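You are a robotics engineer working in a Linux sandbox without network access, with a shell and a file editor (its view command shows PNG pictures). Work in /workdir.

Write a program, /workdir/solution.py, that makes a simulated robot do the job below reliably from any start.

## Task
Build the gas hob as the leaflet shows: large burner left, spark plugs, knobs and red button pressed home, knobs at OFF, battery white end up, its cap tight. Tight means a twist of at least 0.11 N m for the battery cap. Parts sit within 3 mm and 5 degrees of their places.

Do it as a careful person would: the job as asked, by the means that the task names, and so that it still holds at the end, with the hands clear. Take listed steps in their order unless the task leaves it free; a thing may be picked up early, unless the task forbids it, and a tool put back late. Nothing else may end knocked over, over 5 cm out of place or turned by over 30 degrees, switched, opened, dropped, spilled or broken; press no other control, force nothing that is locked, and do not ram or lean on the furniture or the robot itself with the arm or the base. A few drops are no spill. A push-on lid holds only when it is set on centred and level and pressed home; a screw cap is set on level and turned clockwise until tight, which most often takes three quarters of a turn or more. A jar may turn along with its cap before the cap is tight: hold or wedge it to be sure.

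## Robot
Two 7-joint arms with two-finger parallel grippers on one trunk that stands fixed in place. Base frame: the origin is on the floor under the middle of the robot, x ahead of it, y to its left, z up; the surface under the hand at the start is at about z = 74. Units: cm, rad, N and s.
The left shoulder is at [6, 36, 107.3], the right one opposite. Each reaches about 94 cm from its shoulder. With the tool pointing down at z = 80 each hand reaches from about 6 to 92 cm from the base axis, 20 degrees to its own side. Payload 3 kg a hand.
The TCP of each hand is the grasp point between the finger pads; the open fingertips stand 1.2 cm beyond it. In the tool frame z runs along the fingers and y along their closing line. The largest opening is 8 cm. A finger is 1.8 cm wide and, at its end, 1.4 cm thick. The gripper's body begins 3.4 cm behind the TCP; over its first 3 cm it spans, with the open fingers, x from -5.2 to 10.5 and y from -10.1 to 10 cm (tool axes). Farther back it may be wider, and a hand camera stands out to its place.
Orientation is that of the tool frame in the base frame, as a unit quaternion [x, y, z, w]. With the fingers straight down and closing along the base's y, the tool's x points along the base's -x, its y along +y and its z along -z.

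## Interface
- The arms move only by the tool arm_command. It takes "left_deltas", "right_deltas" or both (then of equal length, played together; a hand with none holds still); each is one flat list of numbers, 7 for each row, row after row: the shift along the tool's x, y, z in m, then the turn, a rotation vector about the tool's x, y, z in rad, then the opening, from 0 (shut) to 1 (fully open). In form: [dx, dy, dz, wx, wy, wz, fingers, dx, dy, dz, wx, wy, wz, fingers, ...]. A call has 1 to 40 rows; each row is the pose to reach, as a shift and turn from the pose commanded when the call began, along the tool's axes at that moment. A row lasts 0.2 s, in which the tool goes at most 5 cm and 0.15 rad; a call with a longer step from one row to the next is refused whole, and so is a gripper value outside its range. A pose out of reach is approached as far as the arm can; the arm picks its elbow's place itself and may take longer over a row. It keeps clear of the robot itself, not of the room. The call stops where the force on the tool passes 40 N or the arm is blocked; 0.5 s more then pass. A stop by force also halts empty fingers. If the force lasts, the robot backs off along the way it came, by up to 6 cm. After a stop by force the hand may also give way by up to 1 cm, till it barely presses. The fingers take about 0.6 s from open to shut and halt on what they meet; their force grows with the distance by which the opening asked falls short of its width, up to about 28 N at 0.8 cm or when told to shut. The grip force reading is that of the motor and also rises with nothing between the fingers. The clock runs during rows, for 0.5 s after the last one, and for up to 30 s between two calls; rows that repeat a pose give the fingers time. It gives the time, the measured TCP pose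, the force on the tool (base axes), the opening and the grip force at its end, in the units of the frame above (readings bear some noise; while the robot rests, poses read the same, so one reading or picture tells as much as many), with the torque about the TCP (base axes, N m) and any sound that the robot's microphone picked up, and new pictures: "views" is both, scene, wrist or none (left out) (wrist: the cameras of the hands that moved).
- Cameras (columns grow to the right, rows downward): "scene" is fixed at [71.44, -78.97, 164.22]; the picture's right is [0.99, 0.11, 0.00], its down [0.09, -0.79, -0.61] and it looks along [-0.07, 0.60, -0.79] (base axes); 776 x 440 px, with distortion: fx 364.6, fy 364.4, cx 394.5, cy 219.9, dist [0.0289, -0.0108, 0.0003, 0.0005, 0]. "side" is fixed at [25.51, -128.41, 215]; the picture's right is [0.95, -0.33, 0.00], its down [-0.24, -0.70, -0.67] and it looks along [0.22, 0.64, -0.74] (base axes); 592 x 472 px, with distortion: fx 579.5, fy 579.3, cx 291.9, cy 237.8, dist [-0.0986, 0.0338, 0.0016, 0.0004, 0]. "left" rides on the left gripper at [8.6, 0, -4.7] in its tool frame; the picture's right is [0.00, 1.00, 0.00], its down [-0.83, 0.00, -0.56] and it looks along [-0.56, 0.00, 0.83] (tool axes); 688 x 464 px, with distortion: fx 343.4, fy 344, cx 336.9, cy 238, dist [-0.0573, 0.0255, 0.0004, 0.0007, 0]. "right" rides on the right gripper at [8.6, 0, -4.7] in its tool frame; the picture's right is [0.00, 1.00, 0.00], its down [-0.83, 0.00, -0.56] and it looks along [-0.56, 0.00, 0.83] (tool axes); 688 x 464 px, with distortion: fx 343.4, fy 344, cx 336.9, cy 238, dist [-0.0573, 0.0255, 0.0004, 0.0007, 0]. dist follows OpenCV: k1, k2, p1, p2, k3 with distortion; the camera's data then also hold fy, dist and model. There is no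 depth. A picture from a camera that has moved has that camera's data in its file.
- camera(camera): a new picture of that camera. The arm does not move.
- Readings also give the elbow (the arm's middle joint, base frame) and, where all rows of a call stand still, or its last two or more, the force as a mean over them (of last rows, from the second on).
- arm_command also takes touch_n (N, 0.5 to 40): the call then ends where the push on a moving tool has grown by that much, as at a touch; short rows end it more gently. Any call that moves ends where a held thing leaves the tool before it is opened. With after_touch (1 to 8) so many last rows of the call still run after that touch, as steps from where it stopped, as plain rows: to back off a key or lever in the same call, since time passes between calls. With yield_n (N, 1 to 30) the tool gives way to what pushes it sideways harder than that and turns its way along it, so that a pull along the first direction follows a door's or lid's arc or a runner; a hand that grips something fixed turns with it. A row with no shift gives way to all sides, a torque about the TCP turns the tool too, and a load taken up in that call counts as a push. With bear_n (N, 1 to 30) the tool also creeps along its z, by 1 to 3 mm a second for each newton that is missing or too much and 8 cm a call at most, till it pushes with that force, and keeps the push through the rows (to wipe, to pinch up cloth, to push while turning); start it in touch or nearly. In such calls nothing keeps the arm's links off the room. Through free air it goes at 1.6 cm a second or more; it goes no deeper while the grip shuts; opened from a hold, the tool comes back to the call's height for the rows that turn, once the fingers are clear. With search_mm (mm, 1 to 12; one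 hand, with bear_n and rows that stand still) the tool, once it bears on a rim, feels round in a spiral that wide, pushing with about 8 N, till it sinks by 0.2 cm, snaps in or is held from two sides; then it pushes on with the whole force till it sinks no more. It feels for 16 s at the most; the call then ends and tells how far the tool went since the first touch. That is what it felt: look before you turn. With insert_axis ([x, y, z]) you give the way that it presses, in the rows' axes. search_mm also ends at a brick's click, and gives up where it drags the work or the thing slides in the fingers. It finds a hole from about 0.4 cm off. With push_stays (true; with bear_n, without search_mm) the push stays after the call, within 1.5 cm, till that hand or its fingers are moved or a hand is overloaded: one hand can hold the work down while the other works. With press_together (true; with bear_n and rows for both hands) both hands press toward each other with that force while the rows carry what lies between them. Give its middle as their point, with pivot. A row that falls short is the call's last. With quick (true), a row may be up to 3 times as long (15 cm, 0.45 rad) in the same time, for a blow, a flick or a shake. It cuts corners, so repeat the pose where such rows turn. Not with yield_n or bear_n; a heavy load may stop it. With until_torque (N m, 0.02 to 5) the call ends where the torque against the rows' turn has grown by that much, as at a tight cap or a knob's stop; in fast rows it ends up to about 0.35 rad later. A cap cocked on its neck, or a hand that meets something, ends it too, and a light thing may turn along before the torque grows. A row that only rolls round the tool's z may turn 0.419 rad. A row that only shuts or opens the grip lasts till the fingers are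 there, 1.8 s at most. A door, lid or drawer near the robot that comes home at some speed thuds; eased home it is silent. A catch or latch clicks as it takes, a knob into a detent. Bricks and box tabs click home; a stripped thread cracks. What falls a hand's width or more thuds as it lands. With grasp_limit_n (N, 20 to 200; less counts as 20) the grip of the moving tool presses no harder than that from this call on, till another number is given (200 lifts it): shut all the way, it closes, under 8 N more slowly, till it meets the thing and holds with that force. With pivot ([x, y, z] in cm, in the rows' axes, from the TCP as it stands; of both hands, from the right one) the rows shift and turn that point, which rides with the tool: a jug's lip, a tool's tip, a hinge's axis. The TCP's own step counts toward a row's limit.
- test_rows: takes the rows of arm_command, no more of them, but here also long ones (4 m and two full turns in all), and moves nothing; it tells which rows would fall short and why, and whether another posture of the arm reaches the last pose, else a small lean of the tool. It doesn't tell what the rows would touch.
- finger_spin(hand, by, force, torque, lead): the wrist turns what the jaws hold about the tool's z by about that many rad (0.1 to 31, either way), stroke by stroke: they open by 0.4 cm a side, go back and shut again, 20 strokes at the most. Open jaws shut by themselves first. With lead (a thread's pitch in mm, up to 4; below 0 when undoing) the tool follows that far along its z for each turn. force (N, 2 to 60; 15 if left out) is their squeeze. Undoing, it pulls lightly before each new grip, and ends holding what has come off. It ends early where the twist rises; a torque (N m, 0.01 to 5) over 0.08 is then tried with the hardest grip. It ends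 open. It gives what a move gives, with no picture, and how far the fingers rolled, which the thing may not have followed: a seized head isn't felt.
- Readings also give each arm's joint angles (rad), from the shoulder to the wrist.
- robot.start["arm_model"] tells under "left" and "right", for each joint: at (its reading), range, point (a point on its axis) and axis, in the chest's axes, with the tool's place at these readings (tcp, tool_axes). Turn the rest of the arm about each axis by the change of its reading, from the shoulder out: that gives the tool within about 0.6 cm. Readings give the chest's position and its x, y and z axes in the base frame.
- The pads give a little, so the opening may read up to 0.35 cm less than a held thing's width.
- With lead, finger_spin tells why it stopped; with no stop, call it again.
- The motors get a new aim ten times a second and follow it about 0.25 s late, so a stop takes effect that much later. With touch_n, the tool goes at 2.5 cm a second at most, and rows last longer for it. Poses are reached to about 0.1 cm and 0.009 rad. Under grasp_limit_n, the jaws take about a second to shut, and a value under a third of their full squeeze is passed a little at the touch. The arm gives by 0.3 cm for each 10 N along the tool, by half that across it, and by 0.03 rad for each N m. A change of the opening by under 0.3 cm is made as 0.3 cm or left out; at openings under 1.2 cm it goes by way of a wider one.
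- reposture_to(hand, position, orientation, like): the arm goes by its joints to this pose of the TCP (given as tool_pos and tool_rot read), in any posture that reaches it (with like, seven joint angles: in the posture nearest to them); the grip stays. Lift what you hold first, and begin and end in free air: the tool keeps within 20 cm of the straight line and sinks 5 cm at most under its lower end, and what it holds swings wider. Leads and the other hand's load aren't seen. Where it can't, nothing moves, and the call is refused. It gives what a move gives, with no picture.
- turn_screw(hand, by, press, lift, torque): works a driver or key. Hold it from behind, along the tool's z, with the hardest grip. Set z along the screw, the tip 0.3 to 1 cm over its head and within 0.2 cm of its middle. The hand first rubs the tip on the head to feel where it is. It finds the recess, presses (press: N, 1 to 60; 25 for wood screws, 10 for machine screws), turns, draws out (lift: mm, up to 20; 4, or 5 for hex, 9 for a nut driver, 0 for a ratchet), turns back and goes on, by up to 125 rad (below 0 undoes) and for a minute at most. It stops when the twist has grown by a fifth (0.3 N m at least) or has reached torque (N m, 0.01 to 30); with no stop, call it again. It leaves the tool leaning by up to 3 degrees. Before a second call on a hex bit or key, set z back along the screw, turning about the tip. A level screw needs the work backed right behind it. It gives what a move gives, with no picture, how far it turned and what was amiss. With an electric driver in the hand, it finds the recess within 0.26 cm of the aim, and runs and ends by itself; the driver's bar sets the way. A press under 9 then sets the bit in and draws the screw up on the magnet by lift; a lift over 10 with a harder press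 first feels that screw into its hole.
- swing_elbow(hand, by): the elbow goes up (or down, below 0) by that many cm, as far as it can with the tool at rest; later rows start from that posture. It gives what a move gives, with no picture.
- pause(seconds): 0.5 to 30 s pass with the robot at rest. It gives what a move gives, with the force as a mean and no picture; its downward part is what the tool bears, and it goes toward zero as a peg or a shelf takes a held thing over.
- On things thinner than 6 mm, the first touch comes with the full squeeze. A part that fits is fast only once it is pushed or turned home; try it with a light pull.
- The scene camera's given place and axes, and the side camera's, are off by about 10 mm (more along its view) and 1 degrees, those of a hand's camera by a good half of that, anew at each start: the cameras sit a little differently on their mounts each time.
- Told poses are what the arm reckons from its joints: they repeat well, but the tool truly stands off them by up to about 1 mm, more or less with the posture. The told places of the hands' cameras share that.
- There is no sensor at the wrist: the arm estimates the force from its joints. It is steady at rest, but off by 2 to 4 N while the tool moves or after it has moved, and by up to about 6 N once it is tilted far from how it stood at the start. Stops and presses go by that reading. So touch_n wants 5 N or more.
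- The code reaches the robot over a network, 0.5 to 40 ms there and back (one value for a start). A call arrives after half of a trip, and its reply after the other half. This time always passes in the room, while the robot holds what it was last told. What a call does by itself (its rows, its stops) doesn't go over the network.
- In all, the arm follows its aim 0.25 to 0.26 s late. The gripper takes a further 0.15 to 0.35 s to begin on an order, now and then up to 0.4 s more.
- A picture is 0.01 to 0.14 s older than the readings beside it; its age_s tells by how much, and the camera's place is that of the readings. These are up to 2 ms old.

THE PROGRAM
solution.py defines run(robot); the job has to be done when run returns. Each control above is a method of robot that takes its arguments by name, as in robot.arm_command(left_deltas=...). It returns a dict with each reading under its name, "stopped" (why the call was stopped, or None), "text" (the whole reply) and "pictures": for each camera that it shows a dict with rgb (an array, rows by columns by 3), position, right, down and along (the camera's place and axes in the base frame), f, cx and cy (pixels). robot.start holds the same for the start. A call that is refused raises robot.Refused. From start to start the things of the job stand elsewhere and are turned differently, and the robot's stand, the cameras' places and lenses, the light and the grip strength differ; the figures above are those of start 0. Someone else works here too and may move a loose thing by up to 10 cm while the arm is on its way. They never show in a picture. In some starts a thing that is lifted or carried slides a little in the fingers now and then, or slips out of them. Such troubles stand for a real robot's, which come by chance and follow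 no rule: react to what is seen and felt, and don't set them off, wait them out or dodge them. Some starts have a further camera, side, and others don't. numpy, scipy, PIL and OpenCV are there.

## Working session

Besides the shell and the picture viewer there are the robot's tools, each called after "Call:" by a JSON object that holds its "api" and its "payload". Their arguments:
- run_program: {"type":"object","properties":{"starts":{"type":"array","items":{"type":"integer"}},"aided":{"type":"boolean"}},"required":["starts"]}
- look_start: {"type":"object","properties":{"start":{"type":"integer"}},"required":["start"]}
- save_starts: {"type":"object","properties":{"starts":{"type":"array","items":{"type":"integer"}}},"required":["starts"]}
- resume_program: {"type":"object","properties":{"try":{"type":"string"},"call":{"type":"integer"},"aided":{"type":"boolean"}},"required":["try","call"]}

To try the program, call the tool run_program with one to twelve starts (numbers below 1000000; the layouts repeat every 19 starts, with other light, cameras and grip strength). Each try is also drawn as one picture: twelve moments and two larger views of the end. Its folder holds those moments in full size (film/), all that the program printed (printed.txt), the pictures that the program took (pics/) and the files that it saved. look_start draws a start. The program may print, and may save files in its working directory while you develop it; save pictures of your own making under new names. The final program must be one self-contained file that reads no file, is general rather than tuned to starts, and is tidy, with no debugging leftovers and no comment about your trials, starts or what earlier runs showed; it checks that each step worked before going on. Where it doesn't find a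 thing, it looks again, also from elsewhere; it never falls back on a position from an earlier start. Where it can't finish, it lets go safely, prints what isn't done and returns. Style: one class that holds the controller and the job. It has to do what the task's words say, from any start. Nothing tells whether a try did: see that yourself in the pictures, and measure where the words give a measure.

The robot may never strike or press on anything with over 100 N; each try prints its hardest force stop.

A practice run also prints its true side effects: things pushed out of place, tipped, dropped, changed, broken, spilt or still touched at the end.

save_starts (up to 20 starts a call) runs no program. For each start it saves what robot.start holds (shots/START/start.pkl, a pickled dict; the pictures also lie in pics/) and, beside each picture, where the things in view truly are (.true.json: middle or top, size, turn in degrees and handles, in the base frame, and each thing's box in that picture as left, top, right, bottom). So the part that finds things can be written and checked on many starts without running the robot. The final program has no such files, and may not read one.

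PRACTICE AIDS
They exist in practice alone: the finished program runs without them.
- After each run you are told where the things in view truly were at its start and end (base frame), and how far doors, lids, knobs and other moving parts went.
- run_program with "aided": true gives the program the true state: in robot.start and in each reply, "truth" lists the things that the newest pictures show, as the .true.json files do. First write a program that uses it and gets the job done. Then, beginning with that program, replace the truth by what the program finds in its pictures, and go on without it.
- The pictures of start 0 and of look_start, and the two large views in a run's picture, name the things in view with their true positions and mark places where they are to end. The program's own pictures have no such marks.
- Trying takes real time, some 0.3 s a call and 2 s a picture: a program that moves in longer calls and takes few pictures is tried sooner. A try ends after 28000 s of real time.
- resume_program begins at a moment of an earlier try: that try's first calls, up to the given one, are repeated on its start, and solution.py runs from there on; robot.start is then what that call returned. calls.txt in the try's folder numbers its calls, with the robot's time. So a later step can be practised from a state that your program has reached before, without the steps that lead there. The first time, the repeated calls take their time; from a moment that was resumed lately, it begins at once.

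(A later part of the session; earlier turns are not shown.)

```bash
cd /workdir && cat src/f_job.py | sed -n 1,420p
```

```text
# ---------------------------------------------------------------- the job

class HobBuilder:
    def __init__(self, robot):
        self.robot, self.reading = robot, robot.start
        self.openings = dict.fromkeys(HANDS, FULL_OPENING)
        self.mounts = dict.fromkeys(HANDS, np.eye(4))
        self.shades = {}
        self.hob = None
        self.things = []
        self.held = None
        self.leads = {}
        self.tried = []
        self.doubts = []
        self.snapped = False
        self.bare = np.zeros(CELLS, bool)
        self.blocked = np.zeros(CELLS, np.uint8)
        self.beyond = np.zeros(CELLS, np.uint8)

    # ------------------------------------------------------------ moving

    def tool(self, hand):
        pose = shift(*self.reading[f"{hand}_tool_pos"])
        pose[:3, :3] = Rotation.from_quat(self.reading[f"{hand}_tool_rot"]).as_matrix()
        return pose

    def call(self, control, **arguments):
        """Use one of the robot's controls and notice what happened meanwhile. True if it ran to its end."""
        try:
            self.reading = getattr(self.robot, control)(**arguments)
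        except self.robot.Refused as refusal:
            raise Setback(f"a move was refused: {refusal}") from None
        held, text = self.held, self.reading["text"]
        self.snapped |= "snap" in text
        if held and ("left the tool" in text or not 0.2 < self.reading[f"{held.hand}_opening"] < FULL_OPENING - 0.2):
            self.held, self.leads[held.name] = None, middle_of(held.name, self.tool(held.hand) @ held.pose)
            raise Setback(f"the {held.name} slipped out of the fingers")
        return not self.reading["stopped"]

    def command(self, hand, poses, **options):
        """One call through the given tool poses; None keeps the pose."""
        back, rows = inverse(self.tool(hand)), []
        for pose in poses:
            change = np.eye(4) if pose is None else back @ pose
            rows += [*change[:3, 3] / 100, *rotvec(change), self.openings[hand] / FULL_OPENING]
        return self.call("arm_command", **{f"{hand}_deltas": [float(value) for value in rows]}, **options)

    def move(self, hand, *poses, pace=4.5, **options):
        steps = route(hand, [self.tool(hand), *poses], pace)
        while len(steps) > 30:
            if not self.command(hand, steps[:30], **{k: v for k, v in options.items() if k != "views"}):
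                return False
            steps = route(hand, [self.tool(hand), steps[30]], pace) + steps[31:]
        return self.command(hand, steps + steps[-1:] * ("views" in options), **options)

    def settle(self, hand, pose):
        """Make up for what the arm falls short of a pose."""
        for _ in range(2):
            error = (self.tool(hand) - pose)[:3, 3]
            if np.linalg.norm(error) > 1.5 or angle_between(self.tool(hand), pose) > 5 * DEG:
                self.tried.append(pose)
                raise Setback(f"the {hand} arm does not reach its aim")
            if np.hypot(*error[:2]) > 0.06 or abs(error[2]) > 0.08:
                self.command(hand, [shift(*0.3 * error) @ pose])

    def bear(self, hand, *forces, **options):
        """Push straight down with each force in turn, making up for the arm's outward give; ends at a snap."""
        start = self.tool(hand)
        outward = unit((start[:3, 3] - shoulder(hand)) * [1, 1, 0])
        for force in forces:
            here, more = self.tool(hand), force - max(self.reading[f"{hand}_ft_force"][2], 0)
            goal = shift(*(start - here)[:3, 3] * [1, 1, 0] - 0.012 * more * outward) @ here
            down = [float(value) for value in -here[2, :3]]
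            self.command(hand, [None if options else goal] * 5, bear_n=force, insert_axis=down, **options)
            self.note("bear", force, (self.tool(hand) - start)[:3, 3].round(2), self.reading[f"{hand}_ft_force"])
            if self.snapped:
                break

    def ease(self, hand):
        """Take the push off the tool."""
        push = self.reading[f"{hand}_ft_force"][2]
        if push > 4:
            self.command(hand, [shift(z=0.03 * (push - 2)) @ self.tool(hand)])

    def set_opening(self, hand, opening):
        self.openings[hand] = float(np.clip(opening, 0, FULL_OPENING))
        if not self.command(hand, [None] * 2):
            self.command(hand, [None] * 2)

    def height_map(self, margin, without=(), hollow=None):
        """The top of everything known, widened by margin; hollow is a (pose, radius) to leave out."""
        heights = (TABLE + self.blocked).astype(np.float32)
        skins = [moved(thing.pose, SKINS[thing.name]) for thing in self.others(*without)]
        points = np.vstack(skins + [moved(self.hob, HOB_SKIN)])
        if hollow:
            points = points[np.linalg.norm(points[:, :2] - hollow[0][:2, 3], axis=1) > hollow[1]]
        np.maximum.at(heights, cell_of(points), points[:, 2].astype(np.float32))
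        return grown(heights, margin / CELL)

    def travel(self, hand, goal, **options):
        """Take one hand to the goal while the other keeps out of the way."""
        self.park(other_hand(hand))
        if not self.held:
            self.raise_elbow(hand)
        self.cross(hand, goal, **options)

    def park(self, hand):
        if np.linalg.norm((self.tool(hand) - rest_pose(hand))[:3, 3]) > 3:
            self.cross(hand, rest_pose(hand))
        self.raise_elbow(hand)

    def raise_elbow(self, hand):
        """Keep the elbow from sagging sideways, where it could meet the room or the trunk."""
        way, (x, y, _) = bearing(hand, self.tool(hand)), self.reading[f"{hand}_elbow"] - shoulder(hand)
        if abs(y * np.cos(way) - x * np.sin(way)) > 10:
            self.call("swing_elbow", hand=hand, by=15)
            self.note("elbow", hand, y * np.cos(way) - x * np.sin(way), self.reading[f"{hand}_elbow"])

    def cross(self, hand, goal, **options):
        """Go to the goal, clear of everything known."""
        start, heights = self.tool(hand), self.height_map(1.5)
        points = np.vstack([BODY_SKIN, finger_skin(round(self.reading[f"{hand}_opening"], 1), self.openings[hand])])
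        if self.held and self.held.hand == hand:
            poses, pace = self.low_way(start, goal, heights, points), 3.0
        else:
            poses, pace = high_way(hand, start, goal, heights, points), 4.5
        if not self.move(hand, *poses, goal, pace=pace, **options):
            raise Setback(f"the {hand} arm was stopped on its way: {self.reading['stopped']}")

    def low_way(self, start, goal, heights, points):
        """Tool poses that carry the held part low, and over bare table rather than over things or near an edge."""
        held, ways = self.held, []
        points = np.vstack([points, moved(held.pose, SKINS[held.name][::3])])
        hazards = 0.2 + 0.3 * (grown(heights, 6) > TABLE + 0.5) + 3 * grown(self.beyond, 16)
        if sum(map(self.missing, KINDS)) > 1:
            heights = np.maximum(heights, TABLE + 5.5)
        sideways = turn(z=np.pi / 2)[:3, :3] @ unit((goal - start)[:3, 3] * [1, 1, 0])
        for share, aside in [(0.5, 0), *itertools.product((0.15, 0.5, 0.85), (-14, -9, -4, 4, 9, 14))]:
            poses = [start] + route(held.hand, [start, between(held.hand, start, goal, share, aside * sideways), goal], 2)
            levels = [least_height(held.hand, pose, heights, points) + 1 for pose in poses]
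            levels = grey_closing(maximum_filter1d(levels, 3), 5)
            levels[[0, -1]] = np.maximum(levels[[0, -1]], [start[2, 3], goal[2, 3]])
            poses = [shift(z=level - pose[2, 3]) @ pose for level, pose in zip(levels, poses)]
            middles = np.array([middle_of(held.name, pose @ held.pose) for pose in poses])
            cost = (hazards[cell_of(middles)] + 0.05 * (middles[:, 2] - TABLE)).sum() + 0.15 * np.abs(np.diff(levels)).sum()
            ways.append((-cost - 3 * sum(strain(held.hand, pose) == np.inf for pose in poses), poses))
        return best_of(ways)[1]

    # ------------------------------------------------------------ seeing

    def view(self, hand):
        """The hand camera's picture of the last reply."""
        view = make_view(self.reading["pictures"][hand])
        view.hand, view.tool, view.opening = hand, view.told @ inverse(MOUNT), self.reading[f"{hand}_opening"]
        view.pose = view.told @ self.mounts[hand]
        view.screens = [(finger_screen(view.opening + k), view.tool) for k in ([0] if hand in self.shades else [-2, 2])]
        view.clear = clear_pixels(view)
        if hand in self.shades:
            known = cell_points(TABLE)[::6, ::6][self.bare[::6, ::6]]
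            known = known[np.linalg.norm(known - view.pose[:3, 3], axis=1) < 45]
            view.tints = tints_of(view, table_shade(view, known, self.hob, self.shades[hand]))
        return view

    def look(self, hand, pose):
        self.travel(hand, pose, views="wrist")
        return self.view(hand)

    def look_at(self, hand, point, distance, yaw, tilt):
        """Look at a point or, where the arm cannot, at the nearest one that it can."""
        heights = self.height_map(2)
        self.openings[hand] = FULL_OPENING
        for dx, dy in sorted(itertools.product(range(-30, 31, 3), repeat=2), key=lambda d: np.hypot(*d)):
            pose = looking(np.add(point, [dx, dy, 0]), distance, yaw, tilt)
            if strain(hand, pose) < np.inf and headroom(heights, pose, OPEN_HAND_SKIN) > 1:
                return self.look(hand, pose)
        raise Setback("there is no place to look from")

    def look_again(self, view, point, distance=17):
        """A picture of a point from another side."""
        hand, heights, sight = view.hand, self.height_map(2), unit(view.pose[:3, 3] - point)
        options = [(-np.inf, None)]
        for yaw, tilt, more in itertools.product(range(0, 360, 30), (5, -5, -15), (0, 6)):
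            pose = looking(point, distance + more, yaw * DEG, tilt * DEG)
            eye = (pose @ MOUNT)[:3, 3]
            if headroom(heights, pose, OPEN_HAND_SKIN) > 1:
                screened = hidden(HOB_BODY, moved(inverse(self.hob), [point]), moved(inverse(self.hob), eye))[0]
                spread = min(np.linalg.norm(unit(eye - point) - sight), 0.6)
                options.append((10 * spread - 4 * screened - more / 4 - strain(hand, pose), pose))
        pose = best_of(options)[1]
        if pose is None:
            return self.look_at(hand, point, distance, -HANDS[hand] * 70 * DEG, 0)
        self.openings[hand] = FULL_OPENING
        return self.look(hand, pose)

    def others(self, *things):
        return [other for other in self.things if not any(other is thing for thing in things)]

    def loose(self, name):
        return [thing for thing in self.things if thing.name == name and not thing.fitted]

    def missing(self, name):
        return KINDS[name].count - sum(thing.name == name for thing in self.things)

    def screens(self, *without):
        """What may stand in the way of a view, as (shape, pose) pairs."""
        return [(WHOLE_HOB, self.hob)] + [(KINDS[thing.name].shape, thing.pose) for thing in self.others(*without)]

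    def locate_hob(self):
        """Find the hob from high above."""
        for hand, x in (("right", 54), ("left", 48), ("right", 62)):
            raised = {side: shift(z=max(112 - self.tool(side)[2, 3], 0)) @ self.tool(side) for side in HANDS}
            self.move(other_hand(hand), raised[other_hand(hand)], rest_pose(other_hand(hand)))
            self.move(hand, raised[hand], shift(x, 5 * HANDS[hand], 114) @ aim(0, -10 * DEG), views="wrist")
            guess = flat(x + 14, 0, TABLE + PLATE)
            score, pose = find_hob(self.view(hand), guess, 24, np.arange(-24, 25, 2) * DEG, (-2, 0, 2))
            if score > 0.55:
                self.hob = flat(*pose[:2, 3], TABLE + PLATE, heading(pose))
                return
        raise Setback("the hob was not found")

    def calibrate(self, hand):
        """Learn how the hand's camera sits on its mount from views of the hob."""
        side, views = HANDS[hand], []
        for x, y, distance, yaw, tilt in ((-3, 4, 28, 0, -10), (-3, 5, 24, -60, -10), (-6, 4, 19, 0, 20),
                                          (-6, 5, 19, 30, -30), (-6, 5, 19, 85, 15), (-4, 4, 24, 150, -10)):
            views.append(self.look_at(hand, moved(self.hob, [x, side * y, 0]), distance, -side * yaw * DEG, tilt * DEG))
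        self.mounts[hand], self.hob = calibration(views, self.hob)
        around = moved(self.hob, [(x, y, -PLATE) for x in range(-24, 16) for y in range(-40, 41)])
        self.shades[hand] = table_shade(views[0], around, self.hob, np.zeros(3))

    def survey_views(self, hand, yaw=0.0):
        side, (x, y) = HANDS[hand], self.hob[:2, 3]
        return [self.look_at(hand, (x + dx, y + side * dy, TABLE), 36, -side * yaw, -20 * DEG)
                for dx, dy in ((-22, 10), (-16, 38), (6, 42))]

    def map_table(self, views):
        """Learn where the table is bare, where it ends and where something tall stands."""
        for view in views:
            self.bare |= bare_cells(view, TABLE)
        self.beyond = cv2.morphologyEx((~self.bare).astype(np.uint8), cv2.MORPH_OPEN, np.ones((53, 53)))
        near = np.abs(moved(inverse(self.hob), cell_points(TABLE))[..., :2] + [1.5, 0]) < [18, 23]
        self.beyond[near.all(axis=-1)] = 0
        aside = np.abs(cell_points(TABLE)[..., 1] - self.hob[1, 3]) > 60
        self.blocked = (self.beyond * np.where(aside, 70, 28)).astype(np.uint8)
        self.blocked[:np.nonzero(self.bare.sum(axis=1) > 100)[0].min() + 8] = 0

    def get_bearings(self):
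        """Find the hob, calibrate both hand cameras and list what lies on the table."""
        self.shades, self.mounts, views = {}, dict.fromkeys(HANDS, np.eye(4)), []
        self.locate_hob()
        for hand in ("right", "left"):
            self.calibrate(hand)
            views += self.survey_views(hand)
        self.map_table(views)
        found = []
        for view in views:
            sure = [(name, pose) for score, name, pose in distinct(found) if score > 0.87]
            found += self.sightings(view, sure, [name for name in KINDS if name != "spark plug"])[0]
        self.things = [Record(name=name, pose=pose, fitted=False) for _, name, pose in distinct(found)]
        self.things += [Record(name="spark plug", pose=block.pose @ hole, fitted=False)
                        for block in self.loose("block") for hole in BLOCK_HOLES]

    def sightings(self, view, known, names):
        """Things on the table that the picture shows beside the known (name, pose) pairs."""
        pixels = np.stack(np.meshgrid(*map(np.arange, view.clear.shape[::-1])), axis=-1)
        on_table = grown(self.beyond, 2)[cell_of(at_height(view, pixels, TABLE))].reshape(view.clear.shape) == 0
        explained = silhouette(view, WHOLE_HOB, self.hob)
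        for name, pose in known:
            explained |= silhouette(view, KINDS[name].shape, pose)
        mask = on_table & (view.tints != TINTS["table"]) & (view.clear > 0) & (grown(explained, 4) == 0)
        return things_in(view, mask, [(HOB_BODY, self.hob)], names)

    def forget(self, thing, doubted=False):
        """Strike a thing off the list, so that it is looked for anew; a doubted place then needs more evidence."""
        self.things, self.leads[thing.name] = self.others(thing), middle_of(thing.name, thing.pose)
        self.doubts += [thing] * doubted

    def take_stock(self, view, sought):
        """Bring the list of loose things in line with a picture from above; the patches that may be the sought one."""
        seen = []
        for thing in [thing for thing in self.things if not thing.fitted and thing.pose[2, 3] == TABLE]:
            others = self.screens(thing)
            near = np.linalg.norm((thing.pose - view.pose)[:3, 3]) < 48
            if near and in_sight(view, KINDS[thing.name].shape, thing.pose, others) > 0.7:
                pose = slide_fit(view, thing.name, thing.pose, others)
                score = likeness(view, thing.name, pose, others)
                self.note("stock", thing.name, score)
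                if score > 0.45:
                    thing.pose = pose
                    seen.append(thing)
                else:
                    self.forget(thing)
        found, patches = self.sightings(view, [(thing.name, thing.pose) for thing in self.things], KINDS)
        for score, name, pose in distinct(found):
            self.note("sighted", name, score, pose[:3, 3].round(1))
            if score > 0.85 and name != sought:
                twins = [thing for thing in self.others(*seen)
                         if thing.name == name and not thing.fitted and apart(thing.pose, pose) < 13]
                if twins and not self.missing(name):
                    self.forget(twins[0])
                if self.missing(name):
                    self.things.append(Record(name=name, pose=pose, fitted=False))
                    patches = [patch for patch in patches if np.hypot(*(patch.centre - pose[:3, 3])[:2]) > 1.5]
        for pose in [block.pose @ hole for block in self.loose("block") for hole in BLOCK_HOLES]:
            taken = any(apart(plug.pose, pose) < 1 for plug in self.loose("spark plug"))
            if self.missing("spark plug") and not taken and likeness(view, "spark plug", pose, self.screens()) > 0.55:
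                self.things.append(Record(name="spark plug", pose=pose, fitted=False))
        return [patch for patch in patches if sought in patch.names]

    def credit(self, views, name, pose, heights):
        """How much speaks for a thing lying at that pose; it is there if this is over 0."""
        sort, others, points = KINDS[name], self.screens(), moved(pose, SKINS[name])
        middle, on_hob = middle_of(name, pose), moved(inverse(self.hob), points)
        in_hob = (np.abs(on_hob - [-1.55, 0, -4]) < [10.4, 17.4, 3.6]).all(axis=1)
        sunk = points[:, 2].min() < TABLE - 0.4 or (in_hob & (np.hypot(on_hob[:, 0] - SPINDLE, on_hob[:, 1]) > 1)).any()
        gap = (points[:, 2] - heights[cell_of(points)]).min()
        if sunk or gap > 0.5 or min(in_sight(view, sort.shape, pose, others) for view in views) < 0.25:
            return -np.inf
        shown, stray, count = np.sum([support_of(view, name, pose, others) for view in views], axis=0)
        score = np.mean([likeness(view, name, pose, others) for view in views])
        doubts = sum(apart(thing.pose, pose) < 0.6 and alike(name, thing.pose, pose, 0.4) for thing in self.doubts)
        value = shown - 0.15 * min(stray, 1.2 * count) - count * (0.08 + 2 * max(0.65 - score, 0))
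        value -= 8 + 5 * doubts + 60 * max(gap - 0.1, 0)
        self.scores.append((round(score, 2), round(value), middle.round(1), round(lean(pose) / DEG), round(shown), round(stray), round(count)))  # DEV
        return value

    def examine(self, name, centre, radius):
        """Search about a place from two sides for a thing that may lie anyhow; True if it is there."""
        sort, heights, others = KINDS[name], self.height_map(0.25), self.screens()
        near = heights[np.linalg.norm(cell_points(0)[..., :2] - centre[:2], axis=-1) < radius]
        low, high = np.minimum(np.percentile(near, [5, 85]), TABLE + PLATE + 4)
        centre = np.r_[centre[:2], np.clip(heights[cell_of(centre)], low, high) + 0.8]
        distance = 15 + radius + sort.radius
        hand = "left" if centre[1] > 0 else "right"
        first = self.look_at(hand, centre, distance, -HANDS[hand] * 30 * DEG, -25 * DEG)
        views = [first, self.look_again(first, centre, distance)]
        count = int((high - low + 1) * max(sort.radius, sort.height / 2) / 14) + 1
        levels = low + sort.height / 3 + (np.arange(count) + 0.5) * (high - low + 1) / count
        for view in views:
            note_edges(view, self.hob, others)
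        self.scores = []  # DEV
        fits, finalists = [], [self.hob @ step.seat for step in STEPS if step.name == name]
        for pair in (views, views[::-1]):
            for guess in fallen_guesses(pair[0], name, centre, radius, levels):
                pose = fit_in_space(pair, name, guess, others)
                fits.append((self.credit(views, name, pose, heights + 0.4), pose))
        for _, pose in sorted(fits, key=lambda entry: -entry[0]):
            if len(finalists) < 6 and not any(apart(pose, other) < 1 and alike(name, pose, other, 0.5) for other in finalists):
                finalists.append(shaken(views, name, pose, others))
        self.scores = []  # DEV
        credit, pose = best_of([(self.credit(views, name, pose, heights), pose) for pose in finalists])
        self.note("examined", name, centre.round(1), radius, credit, *[("|%.2f" % s[0], *s[1:]) for s in sorted(self.scores, key=lambda s: -s[1])[:1] + [s for s in sorted(self.scores, key=lambda s: -s[1]) if abs(s[3] - lean(pose) / DEG) > 15 or np.linalg.norm(s[2] - middle_of(name, pose)) > 0.5][:1]])
        if radius > 3 and -15 < credit < 25:
            return self.examine(name, middle_of(name, pose), 1.5)
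        if credit > 0:
            self.things.append(Record(name=name, pose=settled(name, pose), fitted=False))
            self.show(views[0], name, pose, others)
            self.show(views[1], name, pose, others)
        return credit > 0

    def hiding_places(self, name, lead):
        """Lists of (centre, radius) where a lost thing may be; each list comes from a new look."""
        def strays(view, most):
            patches = sorted(self.take_stock(view, name), key=lambda patch: np.hypot(*(patch.centre - lead)[:2]))
            return [(patch.centre, max(patch.extent - KINDS[name].radius / 2, 1) + 1) for patch in patches[:most]]

        hand = "left" if lead[1] > 0 else "right"
        yield strays(self.look_at(hand, (*lead[:2], TABLE), 32, 0, -20 * DEG), 2) + [(lead, 7)]
        yield strays(self.look_at(hand, (*lead[:2], TABLE), 36, -HANDS[hand] * 80 * DEG, -15 * DEG), 2)
        for yaw in (0, 60 * DEG):
            for side in (hand, other_hand(hand)):
                for view in self.survey_views(side, yaw):
                    yield strays(view, 2)
            yield [(moved(self.hob, [x, y, 0]), 8) for x in (-7, 4) for y in (-12, 0, 12)] * (yaw == 0)

    def find(self, name, looks=None):
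        """Look for a lost thing where it was last known, then all over the table and the hob; True if found."""
        wanted, examined = self.missing(name), []
        for places in itertools.islice(self.hiding_places(name, self.leads.pop(name, self.hob[:3, 3])), looks):
            if self.missing(name) < wanted:
                return True
            for centre, radius in places:
                if not any(np.hypot(*(centre - other)[:2]) + radius < its + 1 for other, its in examined):
                    examined.append((centre, radius))
                    if self.examine(name, centre, radius):
                        return True
        return False

    def find_lost(self, needed):
        """Find what was lost sight of, and spare no effort for the part that is needed now."""
        if self.missing(needed) and (needed in self.leads or not self.loose(needed)):
            if not self.find(needed) and not self.loose(needed):
                raise Setback(f"the {needed} was not found")
        for name in list(self.leads):
            if self.missing(name):
                self.find(name, looks=1)
        self.leads = {}

    def close_look(self, view, thing):
        """Measure a loose thing in a picture from near by; False if it is not there."""
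        others, shape = self.screens(thing), KINDS[thing.name].shape
        blocks = [block for block in self.loose("block") if thing.name == "spark plug" and lean(thing.pose) < 0.1
                  and min(apart(thing.pose, block.pose @ hole) for hole in BLOCK_HOLES) < 0.6]
        if blocks:
            plugs = [(plug, inverse(blocks[0].pose) @ plug.pose) for plug in self.loose("spark plug")
                     if apart(plug.pose, blocks[0].pose) < 4.2 and lean(plug.pose) < 0.1]
            if not self.close_look(view, blocks[0]):
                for lost in [plug for plug, _ in plugs] + blocks:
                    self.forget(lost)
                return False
            for plug, hole in plugs:
                plug.pose = blocks[0].pose @ hole
            others = self.screens(thing)
            pose = fit_pose([view], shape, thing.pose, (0.05, 0.05, 0, 0, 0, 0), others, (3, 2, 1.5))
        else:
            yaws = np.arange(-9, 10, 3) * DEG if shows_turn(thing.name, thing.pose) else [0]
            trials = [(shape, spun(thing.pose, yaw)) for yaw in yaws]
            starts = [thing.pose, best_of(scan(view, middle_of(thing.name, thing.pose), 1.0, trials, 1.0))[1]]
            poses = [slide_fit(view, thing.name, start, others) for start in starts]
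            pose = max(poses, key=lambda pose: likeness(view, thing.name, pose, others))
```

```bash
cd /workdir && cat src/f_job.py | sed -n 420,896p
```

```text
            pose = max(poses, key=lambda pose: likeness(view, thing.name, pose, others))
        score = agreement(view, shape, pose, others, 1.5)[0]
        self.note("close look", score, (pose - thing.pose)[:3, 3].round(2), angle_between(pose, thing.pose) / DEG)
        self.show(view, thing.name, pose, others)
        if score > 0.58:
            thing.pose = pose
        return score > 0.58

    def track_held(self, view):
        """Measure how the part lies in the fingers."""
        held, shape = self.held, KINDS[self.held.name].shape

        def fitted(start, spread, reaches):
            x = solve(lambda x: [(view, view.pose, shape, view.tool @ twist(x) @ start, ())], np.zeros(6), spread, reaches)
            return agreement(view, shape, view.tool @ twist(x) @ start, tolerance=1.5)[0], twist(x) @ start

        score, pose = fitted(held.pose, (0.1, 0.03, 0.03, 0.01, 0.05, 0.03), WIDE)
        if score < 0.8:
            bar = score + 0.06
            plumb, found = altered(view, pose=DOWN @ inverse(view.tool) @ view.pose), []
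            for z in np.arange(-0.3, 1.0, 0.15):
                poses = [DOWN @ shift(z=z + 0.7) @ turn(y=pitch * DEG) @ shift(z=-0.7) @ held.pose
                         for pitch in range(-24, 25, 6)]
                found += scan(plumb, poses[4][:3, 3], 0.6, [(shape, pose) for pose in poses])
            for _, start in sorted(found, key=lambda entry: -entry[0])[:5]:
                start = DOWN @ start
                start[1, 3] = held.pose[1, 3]
                rival = fitted(start, (0.1, 0.03, 0.1, 0.01, 0.1, 0.05), (4, 3, 2, 1.5, 1.2))
                if rival[0] > max(score, bar):
                    score, pose = rival
        self.note("held", 0.0, score, (pose - held.pose)[:3, 3].round(2), (rotvec(pose @ inverse(held.pose)) / DEG).round(1))
        self.show(view, held.name, view.tool @ pose, ())
        if score < 0.48:
            raise Setback(f"the {held.name} does not lie in the fingers as it should")
        held.pose = pose

    def track_hob(self, view):
        """The hob's pose as this picture shows it."""
        others = self.screens()[1:]
        if self.held:
            others.append((KINDS[self.held.name].shape, view.tool @ self.held.pose))
        pose = fit_pose([view], HOB, self.hob, (0.1, 0.1, 0.01, 0, 0, 0.003), others, (6, 4, 2.5, 1.5, 1.2))
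        score, count = agreement(view, HOB, pose, others, 1.5)
        self.note("hob", score, count, (pose - self.hob)[:3, 3].round(2), (heading(pose) - heading(self.hob)) / DEG)
        return pose

    # ------------------------------------------------------------ planning

    def maps_at(self, name, pose, *without):
        """Height maps with a tight, a fair and a wide margin around a part's place."""
        hollow = None if name in ("drip bowl", "pan support") or lean(pose) > 0.1 else (pose, KINDS[name].radius + 0.35)
        return [self.height_map(margin, without, hollow) for margin in MARGINS]

    def cheapest(self, hand, hold, poses, maps):
        """The least (cost, pose) for the hand at a part in one of the poses; what was tried in vain costs more."""
        fingers, best = finger_skin(hold.ready, hold.width), (np.inf, None)
        for cost, pose in sorted([(strain(hand, pose @ hold.pose), pose) for pose in poses], key=lambda entry: entry[0]):
            if cost >= best[0]:
                break
            tool = pose @ hold.pose
            cost += 8 * abs(tool[2, 1]) + max(strain(hand, shift(z=9) @ tool) - 9, 0)
            cost += sum(1.5 for other in self.tried if apart(other, tool) < 2 and angle_between(other, tool) < 35 * DEG)
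            for heights, room, penalty in zip(maps, (0.15, 0.4, 0.8), (np.inf, 1.5, 0.5)):
                if (headroom(heights, tool, fingers) < 0.02 or headroom(heights, tool, BODY_SKIN) < room
                        or headroom(heights, shift(*wrist_of(hand, tool)), WRIST_SKIN) < room):
                    cost += penalty
                    break
            if cost < best[0]:
                best = cost, pose
        return best

    def takings(self, thing, source, wanted):
        """Each (cost, hand, hold, turn of the source) by which a thing can be taken, for the holds that are wanted."""
        maps = self.maps_at(thing.name, source, thing)
        for hold in sorted(HOLDS[thing.name] + grabs(thing.name, source), key=lambda hold: hold.cost):
            for hand in HANDS:
                if wanted(hold):
                    cost, start = self.cheapest(hand, hold, [source] if hold.fixed else variants(thing.name, source), maps)
                    if start is not None:
                        yield cost + hold.cost, hand, hold, start

    def plan(self, thing, goal, source=None, rough=False):
        """The best hand, hold and turns for taking a thing to a goal, or None."""
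        maps, best = self.maps_at(thing.name, goal, thing), Record(cost=9.0 + 3 * (lean(thing.pose) > 0.5))

        def wanted(hold):
            return hold.cost < best.cost and (rough or not hold.rough) and lean(hold.pose @ DOWN) < 54 * DEG

        for taking, hand, hold, start in self.takings(thing, thing.pose if source is None else source, wanted):
            if taking < best.cost:
                setting, end = self.cheapest(hand, hold, variants(thing.name, goal), maps)
                if taking + setting < best.cost:
                    best = Record(cost=taking + setting, thing=thing, hand=hand, hold=hold, source=start, goal=end)
        return best if hasattr(best, "hand") else None

    def free_spots(self, name, *near):
        """Upright poses on bare table, those with much room and near the given poses first; then some on the hob."""
        heights = self.height_map(0)
        free = (heights < TABLE + 0.1) & (grown(self.beyond, 16) == 0)
        room = (cv2.distanceTransform(free.astype(np.uint8), cv2.DIST_L2, 5) * CELL - KINDS[name].radius)[::8, ::8]
        points = cell_points(TABLE)[::8, ::8]
        costs = sum(np.linalg.norm(points - pose[:3, 3], axis=-1) for pose in near) / len(near) - 2 * np.minimum(room, 9)
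        costs[room < (4.5 if KINDS[name].slender else 1.5)] = np.inf
        spots = []
        while len(spots) < 8 and costs.min() < np.inf:
            point = points[np.unravel_index(costs.argmin(), costs.shape)]
            costs[np.linalg.norm(points - point, axis=-1) < 8] = np.inf
            spots.append(shift(*point))
        return spots + [self.hob @ shift(-11, y, 0) for y in (14.5, -14.5, 4.2, -4.2) if KINDS[name].slender]

    def relay(self, thing, goal):
        """A plan that takes a thing to a spot from which it can reach the goal, or None."""
        for spot in self.free_spots(thing.name, thing.pose, goal):
            for yaw in np.arange(0, KINDS[thing.name].period or 0.1, 45 * DEG):
                plan = self.plan(thing, spot @ turn(z=yaw), rough=True)
                if plan and self.plan(thing, goal, plan.goal):
                    return plan
        return None

    def landing(self, name, options, maps, near):
        """The best plan for setting a part down, from (cost, hand, hold, source) options; or None.

        A slender part that stays lying is laid across the arm's line, from where it is best stood up.
        """
        spots, ways = self.free_spots(name, near), []
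        for cost, hand, hold, source in options:
            for more, attitude in let_downs(name, hold)[:8]:
                fits = moved(attitude @ hold.pose, BODY_SKIN)[:, 2].min() > 0.15
                ways += [(cost + more + 0.5 * k, hand, hold, source, attitude, spot) for k, spot in enumerate(spots)
                         if (fits if spot[2, 3] == TABLE else lean(attitude) < 0.1)]
        for cost, hand, hold, source, attitude, spot in sorted(ways, key=lambda way: way[0])[:5000]:
            poses = [spot @ turn(z=yaw * DEG) @ attitude for yaw in range(0, 360, 30)]
            if KINDS[name].slender and lean(attitude) > 1:
                across = turn(z=bearing(hand, spot) - HANDS[hand] * np.pi / 2)[:3, 0]
                poses = [pose for pose in poses if pose[:3, 2] @ across > 0.75]
            setting, goal = self.cheapest(hand, hold, poses, maps)
            if setting < 4:
                return Record(cost=cost, hand=hand, hold=hold, source=source, goal=goal)
        return None

    def righting(self, thing):
        """A plan that sets a fallen part down as nearly upright as can be, or else where there is room; or None."""
        maps = [self.height_map(margin, [thing]) for margin in MARGINS]
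        plan = self.landing(thing.name, self.takings(thing, thing.pose, lambda hold: True), maps, thing.pose)
        return plan and altered(plan, thing=thing)

    def pushing(self, thing):
        """A plan that pushes a part from where no hold reaches it toward more open ground, or None."""
        name, maps = thing.name, [self.height_map(margin, [thing]) for margin in MARGINS]
        points, options = moved(thing.pose, SKINS[name][::7]), []
        level = (np.abs(self.height_map(0, [thing]) - points[:, 2].min()) < 0.45) & (grown(self.beyond, 20) == 0)
        room = cv2.distanceTransform(level.astype(np.uint8), cv2.DIST_L2, 5) * CELL
        for way in [turn(z=yaw * DEG)[:3, 0] for yaw in range(0, 360, 15)]:
            rooms = [room[cell_of(points + length * way)].min() for length in np.arange(0, 14)]
            lengths = list(itertools.takewhile(lambda length: rooms[length] >= min(rooms[0], 0.5), range(2, 14)))
            options += [(min(rooms[length], 6) - 0.15 * length, length, way) for length in lengths[::2]
                        if rooms[length] > rooms[0] + 0.4]
        for _, length, way in sorted(options, key=lambda option: -option[0])[:60]:
            path = [shift(*gone * way) @ thing.pose for gone in np.linspace(0, length, length + 1)]
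            for hold, hand in itertools.product(shoves(name, thing.pose, way), HANDS):
                if all(self.cheapest(hand, hold, [pose], maps)[0] < 4 for pose in path):
                    return Record(thing=thing, hand=hand, hold=hold, source=path[0], goal=path[-1])
        return None

    def clearing(self, thing):
        """A plan that takes the nearest loose part out of a thing's way, or None."""
        neighbours = [(apart(other.pose, thing.pose) - KINDS[other.name].radius, other) for other in self.others(thing)
                      if other.name in HOLDS and not other.fitted]
        for gap, other in sorted(neighbours, key=lambda entry: entry[0]):
            in_the_way = gap < 12 and (gap < 3.5 or KINDS[other.name].height > 4)
            for spot in self.free_spots(other.name, other.pose) if in_the_way else []:
                plan = apart(spot, thing.pose) > 12 + KINDS[other.name].radius and self.plan(other, spot, rough=True)
                if plan:
                    return plan
        return None

    # ------------------------------------------------------------ taking and setting down

    def take(self, plan):
        hand, thing, hold = plan.hand, plan.thing, plan.hold
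        self.note("plan", thing.name, hand, plan.cost, *[(stance(hand, p @ hold.pose) * [1, 1, 1, 57.3, 57.3, 57.3]).round(0) for p in (plan.source, plan.goal)])
        self.openings[hand], before = hold.ready, thing.pose
        self.tried.append(plan.source @ hold.pose)
        if not self.close_look(self.look(hand, shift(z=9) @ plan.source @ hold.pose), thing):
            self.forget(thing, doubted=True)
            raise Setback(f"the {thing.name} is not where it was")
        if angle_between(before, thing.pose) > 10 * DEG:
            raise Setback(f"the {thing.name} has turned")
        source = thing.pose @ inverse(before) @ plan.source
        grasp = source @ hold.pose
        clear = moved(source, SKINS[thing.name])[:, 2].max() - moved(grasp, finger_skin(hold.ready))[:, 2].min() + 0.6
        self.move(hand, shift(z=clear + 1) @ grasp, shift(z=clear) @ grasp)
        self.settle(hand, shift(z=clear) @ grasp)
        for _ in range(3):
            if self.move(hand, grasp, pace=0.5, touch_n=10) or (self.tool(hand) - grasp)[2, 3] < 0.15:
                break
        else:
            self.forget(thing)
            raise Setback(f"the hand met something at the {thing.name}")
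        self.settle(hand, grasp)
        self.set_opening(hand, hold.grip)
        opening = self.reading[f"{hand}_opening"]
        self.note("gripped", opening, (self.tool(hand) - grasp)[:3, 3].round(2), self.reading[f"{hand}_ft_force"])
        if not (0.3 < opening < hold.ready - 0.3 if hold.fixed else abs(opening - hold.width + 0.1) < 0.4):
            self.forget(thing, doubted=True)
            self.set_opening(hand, hold.ready)
            raise Setback(f"the {thing.name} was missed")
        pose = inverse(self.tool(hand)) @ source
        pose[1, 3] = inverse(hold.pose)[1, 3]
        self.things = self.others(thing)
        self.tried.pop()
        self.held = Record(name=thing.name, hand=hand, hold=hold, pose=pose)
        self.move(hand, shift(z=2) @ grasp, pace=1.0)

    def push(self, plan):
        """Push a part along with the shut fingers."""
        hand, start, end = plan.hand, plan.source @ plan.hold.pose, plan.goal @ plan.hold.pose
        self.note("plan push", plan.thing.name, hand, *[(stance(hand, p) * [1, 1, 1, 57.3, 57.3, 57.3]).round(0) for p in (start, end)])
        self.openings[hand] = 0.0
        self.tried.append(start)
        self.travel(hand, shift(z=6) @ start)
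        self.settle(hand, shift(z=6) @ start)
        if self.move(hand, start, pace=0.5, touch_n=10):
            self.move(hand, end, pace=0.5, touch_n=12)
        self.move(hand, shift(z=7) @ self.tool(hand), pace=2)
        self.forget(plan.thing)

    def reachable_turn(self, goal):
        """The goal, turned if need be so that the hand has room there with the part as it now lies; or None."""
        held = self.held
        hold = altered(held.hold, pose=inverse(held.pose))
        if angle_between(hold.pose, held.hold.pose) < 3 * DEG:
            return goal
        return self.cheapest(held.hand, hold, variants(held.name, goal), self.maps_at(held.name, goal))[1]

    def line_up(self, goal, above):
        """Bring the held part just over its goal; that goal as the hand's camera shows it."""
        hand, hob = self.held.hand, self.hob
        for _ in range(4):
            view = self.look(hand, shift(z=above + 1.0) @ hob @ inverse(self.hob) @ goal @ inverse(self.held.pose))
            self.track_held(view)
            hob = self.track_hob(view)
            goal = self.reachable_turn(goal)
            if goal is None:
                raise Setback(f"the {self.held.name} has slid too far in the fingers")
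            seen = hob @ inverse(self.hob) @ goal
            tool = seen @ inverse(self.held.pose)
            if apart(tool, view.tool) < 0.5 and angle_between(tool, view.tool) < 4 * DEG:
                self.command(hand, [shift(z=above + 0.6) @ tool, shift(z=above + 0.2) @ tool])
                self.settle(hand, shift(z=above + 0.2) @ tool)
                return seen
        raise Setback(f"the {self.held.name} could not be lined up")

    def gap(self, goal):
        """How far the held part is above its goal."""
        return (self.tool(self.held.hand) @ self.held.pose - goal)[2, 3]

    def lower(self, goal):
        """Lower the held part until it rests."""
        hand, self.snapped = self.held.hand, False
        self.move(hand, shift(z=-0.15) @ goal @ inverse(self.held.pose), pace=0.25, touch_n=10)
        self.note("lowered", (self.tool(hand) @ self.held.pose - goal)[:3, 3].round(2), self.reading[f"{hand}_ft_force"])
        if self.gap(goal) > 0.12:
            self.bear(hand, 7)
            self.note("borne", (self.tool(hand) @ self.held.pose - goal)[:3, 3].round(2), self.reading[f"{hand}_ft_force"])

    def let_go(self, pose):
        """Open the fingers on a part that rests at the pose and draw back; the thing and a picture of it."""
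        held = self.held
        self.ease(held.hand)
        self.held, thing = None, Record(name=held.name, pose=pose, fitted=False)
        self.things.append(thing)
        self.set_opening(held.hand, held.hold.ready)
        tool = self.tool(held.hand)
        self.note("opened", (tool @ held.pose - pose)[:3, 3].round(2), self.reading[f"{held.hand}_ft_force"])
        self.move(held.hand, shift(z=2) @ tool, shift(z=8) @ tool, pace=2.5, views="wrist")
        return thing, self.view(held.hand)

    def set_down(self, spot):
        """Put the held part down by feel."""
        held = self.held
        self.travel(held.hand, shift(z=1.2) @ spot @ inverse(held.pose))
        self.settle(held.hand, shift(z=1.2) @ spot @ inverse(held.pose))
        self.lower(spot)
        thing, view = self.let_go(spot)
        if held.hold.rough or lean(spot) > 3 * DEG or not self.close_look(view, thing):
            self.forget(thing)

    def put_aside(self):
        """Set the held part down on the nearest spot that will do."""
        held, maps = self.held, [self.height_map(margin) for margin in MARGINS]
        options = [(0, held.hand, altered(held.hold, pose=inverse(held.pose)), None)]
        plan = self.landing(held.name, options, maps, self.tool(held.hand))
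        if plan is None:
            raise Setback(f"there is no room to put the {held.name} down")
        self.set_down(plan.goal)

    # ------------------------------------------------------------ fitting the parts

    def seat_part(self, step, goal):
        """Bring the held part home; where it then sits."""
        hand, pressing = self.held.hand, step.way == "press"
        for _ in range(3):
            seat = self.line_up(goal, step.above - LEFT_TO_GO[step.way])
            self.lower(seat)
            if pressing:
                self.bear(hand, 12, 20, 26, 30)
                self.note("pressed", (self.tool(hand) @ self.held.pose - seat)[:3, 3].round(2), self.reading[f"{hand}_ft_force"])
            if self.gap(seat) > 0.2 and not self.snapped:
                self.bear(hand, 28 if pressing else 8, search_mm=3)
                self.note("searched", (self.tool(hand) @ self.held.pose - seat)[:3, 3].round(2), self.reading[f"{hand}_ft_force"])
            down = self.gap(seat) < 0.25
            self.ease(hand)
            if self.snapped or down and (not pressing or self.holds_fast()):
                return seat
        self.tried.append(self.tool(hand))
        raise Setback(f"the {step.name} does not go onto its seat")

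    def holds_fast(self):
        """Try the held part with a light pull."""
        hand = self.held.hand
        start, slack = self.tool(hand), self.reading[f"{hand}_ft_force"][2]
        self.command(hand, [shift(z=0.17) @ start] + [shift(z=0.35) @ start] * 3)
        pull, rise = slack - self.reading[f"{hand}_ft_force"][2], (self.tool(hand) - start)[2, 3]
        self.note("pulled", pull, rise)
        self.command(hand, [shift(z=-0.35) @ self.tool(hand)])
        return pull > 4 and rise < 0.1

    def start_thread(self, seat):
        """Turn the held cap onto its thread."""
        hand, axis = self.held.hand, shift(*seat[:3, 3])
        turns = [axis @ turn(z=-angle) @ inverse(axis) @ self.tool(hand) for angle in np.arange(0.1, 0.85, 0.1)]
        self.command(hand, turns, bear_n=5)

    def tighten(self, hand, seat):
        """Turn the cap clockwise, stroke by stroke, until it keeps resisting with well over the twist asked."""
        grip, middle = shift(*seat[:3, 3]) @ shift(z=1.2 + FINGERTIP), -HANDS[hand] * 40 * DEG
        total, stops, resistances = 0.0, [], []
        self.openings[hand] = 4.2
        self.travel(hand, shift(z=2.5) @ grip @ aim(middle + 1.2))
        while total < 34:
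            start = shift(z=max(0.3 - total / 60, 0)) @ grip @ aim(middle + 1.2)
            self.move(hand, start)
            self.settle(hand, start)
            self.set_opening(hand, 0)
            if abs(self.reading[f"{hand}_opening"] - 2.9) > 0.3:
                self.set_opening(hand, 4.2)
                raise Setback("the battery cap is not on its neck")
            slack, before = self.reading[f"{hand}_moment"][2], stance(hand, self.tool(hand))[3]
            turns = [self.tool(hand) @ turn(z=angle) for angle in np.arange(0.12, 2.41, 0.12)]
            stops.append(not self.command(hand, turns, until_torque=0.33))
            if stops[-1]:
                self.command(hand, [self.tool(hand) @ turn(z=angle) for angle in (0.04, 0.08, 0.12, 0.12, 0.12)])
            total += before - stance(hand, self.tool(hand))[3]
            resistances.append(self.reading[f"{hand}_moment"][2] - slack)
            self.note("stroke", total, resistances[-1], self.reading[f"{hand}_ft_force"])
            self.set_opening(hand, 4.2)
            if sum(stops[-3:]) == 3 or total > 20 and np.mean(resistances[-4:]) > 0.18:
                self.move(hand, shift(z=3) @ self.tool(hand), shift(z=8) @ grip @ aim(middle), views="wrist")
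                return self.view(hand)
        raise Setback("the battery cap does not come tight")

    def misfit(self, views, thing, seat):
        """How well a part near its seat shows in the pictures, and its pose counted from the seat."""
        others, sort, fits = self.screens(thing), KINDS[thing.name], []
        seen = self.track_hob(views[0]) @ inverse(self.hob) @ seat
        for yaw in (0, -14, 14, -30, 30) if sort.period else (0,):
            pose = fit_pose(views, sort.shape, seen @ turn(z=yaw * DEG), (0.1, 0.1, 0.1, 0.03, 0.03, 0.1), others, WIDE)
            fits.append((np.mean([agreement(view, sort.shape, pose, others, 1.5)[0] for view in views]), pose))
        score, pose = best_of(fits)
        error = inverse(seen) @ pose
        self.note("check", score, error[:3, 3].round(2), (rotvec(error) / DEG).round(1))
        self.show(views[-1], thing.name, pose, others)
        return score, error

    def sits_right(self, view, thing, seat):
        """Measure a part on the hob, in doubt from a second side too; True if it is on its seat."""
        score, error = self.misfit([view], thing, seat)
        if score > 0.68 and misplacement(thing.name, error) < 0.8:
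            return True
        score, error = self.misfit([view, self.look_again(view, middle_of(thing.name, seat))], thing, seat)
        return score > 0.6 and misplacement(thing.name, error) < 1

    def assemble(self, step, plan):
        self.take(plan)
        seen = self.seat_part(step, plan.goal)
        if step.way == "screw":
            self.start_thread(seen)
        seat = variant_near(step.name, self.hob @ step.seat, plan.goal)
        thing, view = self.let_go(seat)
        try:
            if step.way == "screw":
                view = self.tighten(plan.hand, self.track_hob(view) @ step.seat)
            thing.fitted = self.sits_right(view, thing, seat)
        finally:
            if not thing.fitted:
                self.forget(thing)
        if not thing.fitted:
            raise Setback(f"the {step.name} does not sit right")

    def rearrange(self, things, goal):
        """Move one of the things, or something in its way, so that it comes nearer to being fitted."""
        plans = itertools.chain((self.relay(thing, goal) for thing in things if lean(thing.pose) < 0.5),
                                (self.righting(thing) for thing in things), map(self.clearing, things))
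        for plan in filter(None, plans):
            self.take(plan)
            return self.set_down(plan.goal)
        for plan in filter(None, map(self.pushing, things)):
            return self.push(plan)
        for thing in things:
            self.forget(thing, doubted=True)
        raise Setback(f"the {things[0].name} cannot be reached")

    def fit_part(self, step):
        """Do one step of the leaflet, by way of a free spot where no single hold serves."""
        for _ in range(6):
            if self.held:
                self.put_aside()
            self.find_lost(step.name)
            things, seat = self.loose(step.name), self.hob @ step.seat
            for thing in things:
                if step.way in ("set", "drop") and misplacement(step.name, inverse(seat) @ thing.pose) < 0.6:
                    thing.fitted = True
                    return
            goal = shift(z=LEFT_TO_GO[step.way]) @ seat
            plans = list(filter(None, (self.plan(thing, goal) for thing in things)))
            if plans:
                return self.assemble(step, min(plans, key=lambda plan: plan.cost + 0.01 * apart(plan.source, plan.goal)))
            self.rearrange(things, goal)
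        raise Setback(f"the {step.name} cannot be brought to its seat")

    def persist(self, action, *arguments, attempts=10):
        """Try an action until it works; False if it never does."""
        self.tried, self.doubts = [], []
        for _ in range(attempts):
            try:
                action(*arguments)
                return True
            except (Setback, ValueError, IndexError, cv2.error) as setback:
                print(f"Setback: {setback}")
                self.note("SETBACK", str(setback), setback)
        return False

    def withdraw(self):
        """Leave both hands empty and clear of the work."""
        if self.held:
            self.put_aside()
        for hand in sorted(HANDS, key=lambda hand: -apart(self.tool(hand), rest_pose(hand))):
            self.park(hand)

    def let_go_here(self):
        """Lower the held part until it touches something, and open the fingers."""
        hand, held = self.held.hand, self.held
        pose = self.tool(hand) @ held.pose
        self.move(hand, shift(z=TABLE - moved(pose, SKINS[held.name])[:, 2].min()) @ self.tool(hand), touch_n=8)
        self.let_go(self.tool(hand) @ held.pose)

    def build(self):
        """Do the leaflet's steps in their order, and tell which of them could not be done."""
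        left = list(STEPS)
        if self.persist(self.get_bearings):
            while left and self.persist(self.fit_part, left[0]):
                left.pop(0)
        if self.hob is not None and not self.persist(self.withdraw, attempts=3) and self.held:
            self.persist(self.let_go_here, attempts=1)
            self.persist(self.withdraw, attempts=1)
        print("Not fitted: " + ", ".join(step.name for step in left) if left else "The hob is built.")

    def note(self, *words):  # DEV
        pass  # DEV
  # DEV
    def show(self, *words):  # DEV
        pass  # DEV


def run(robot):
    HobBuilder(robot).build()
```

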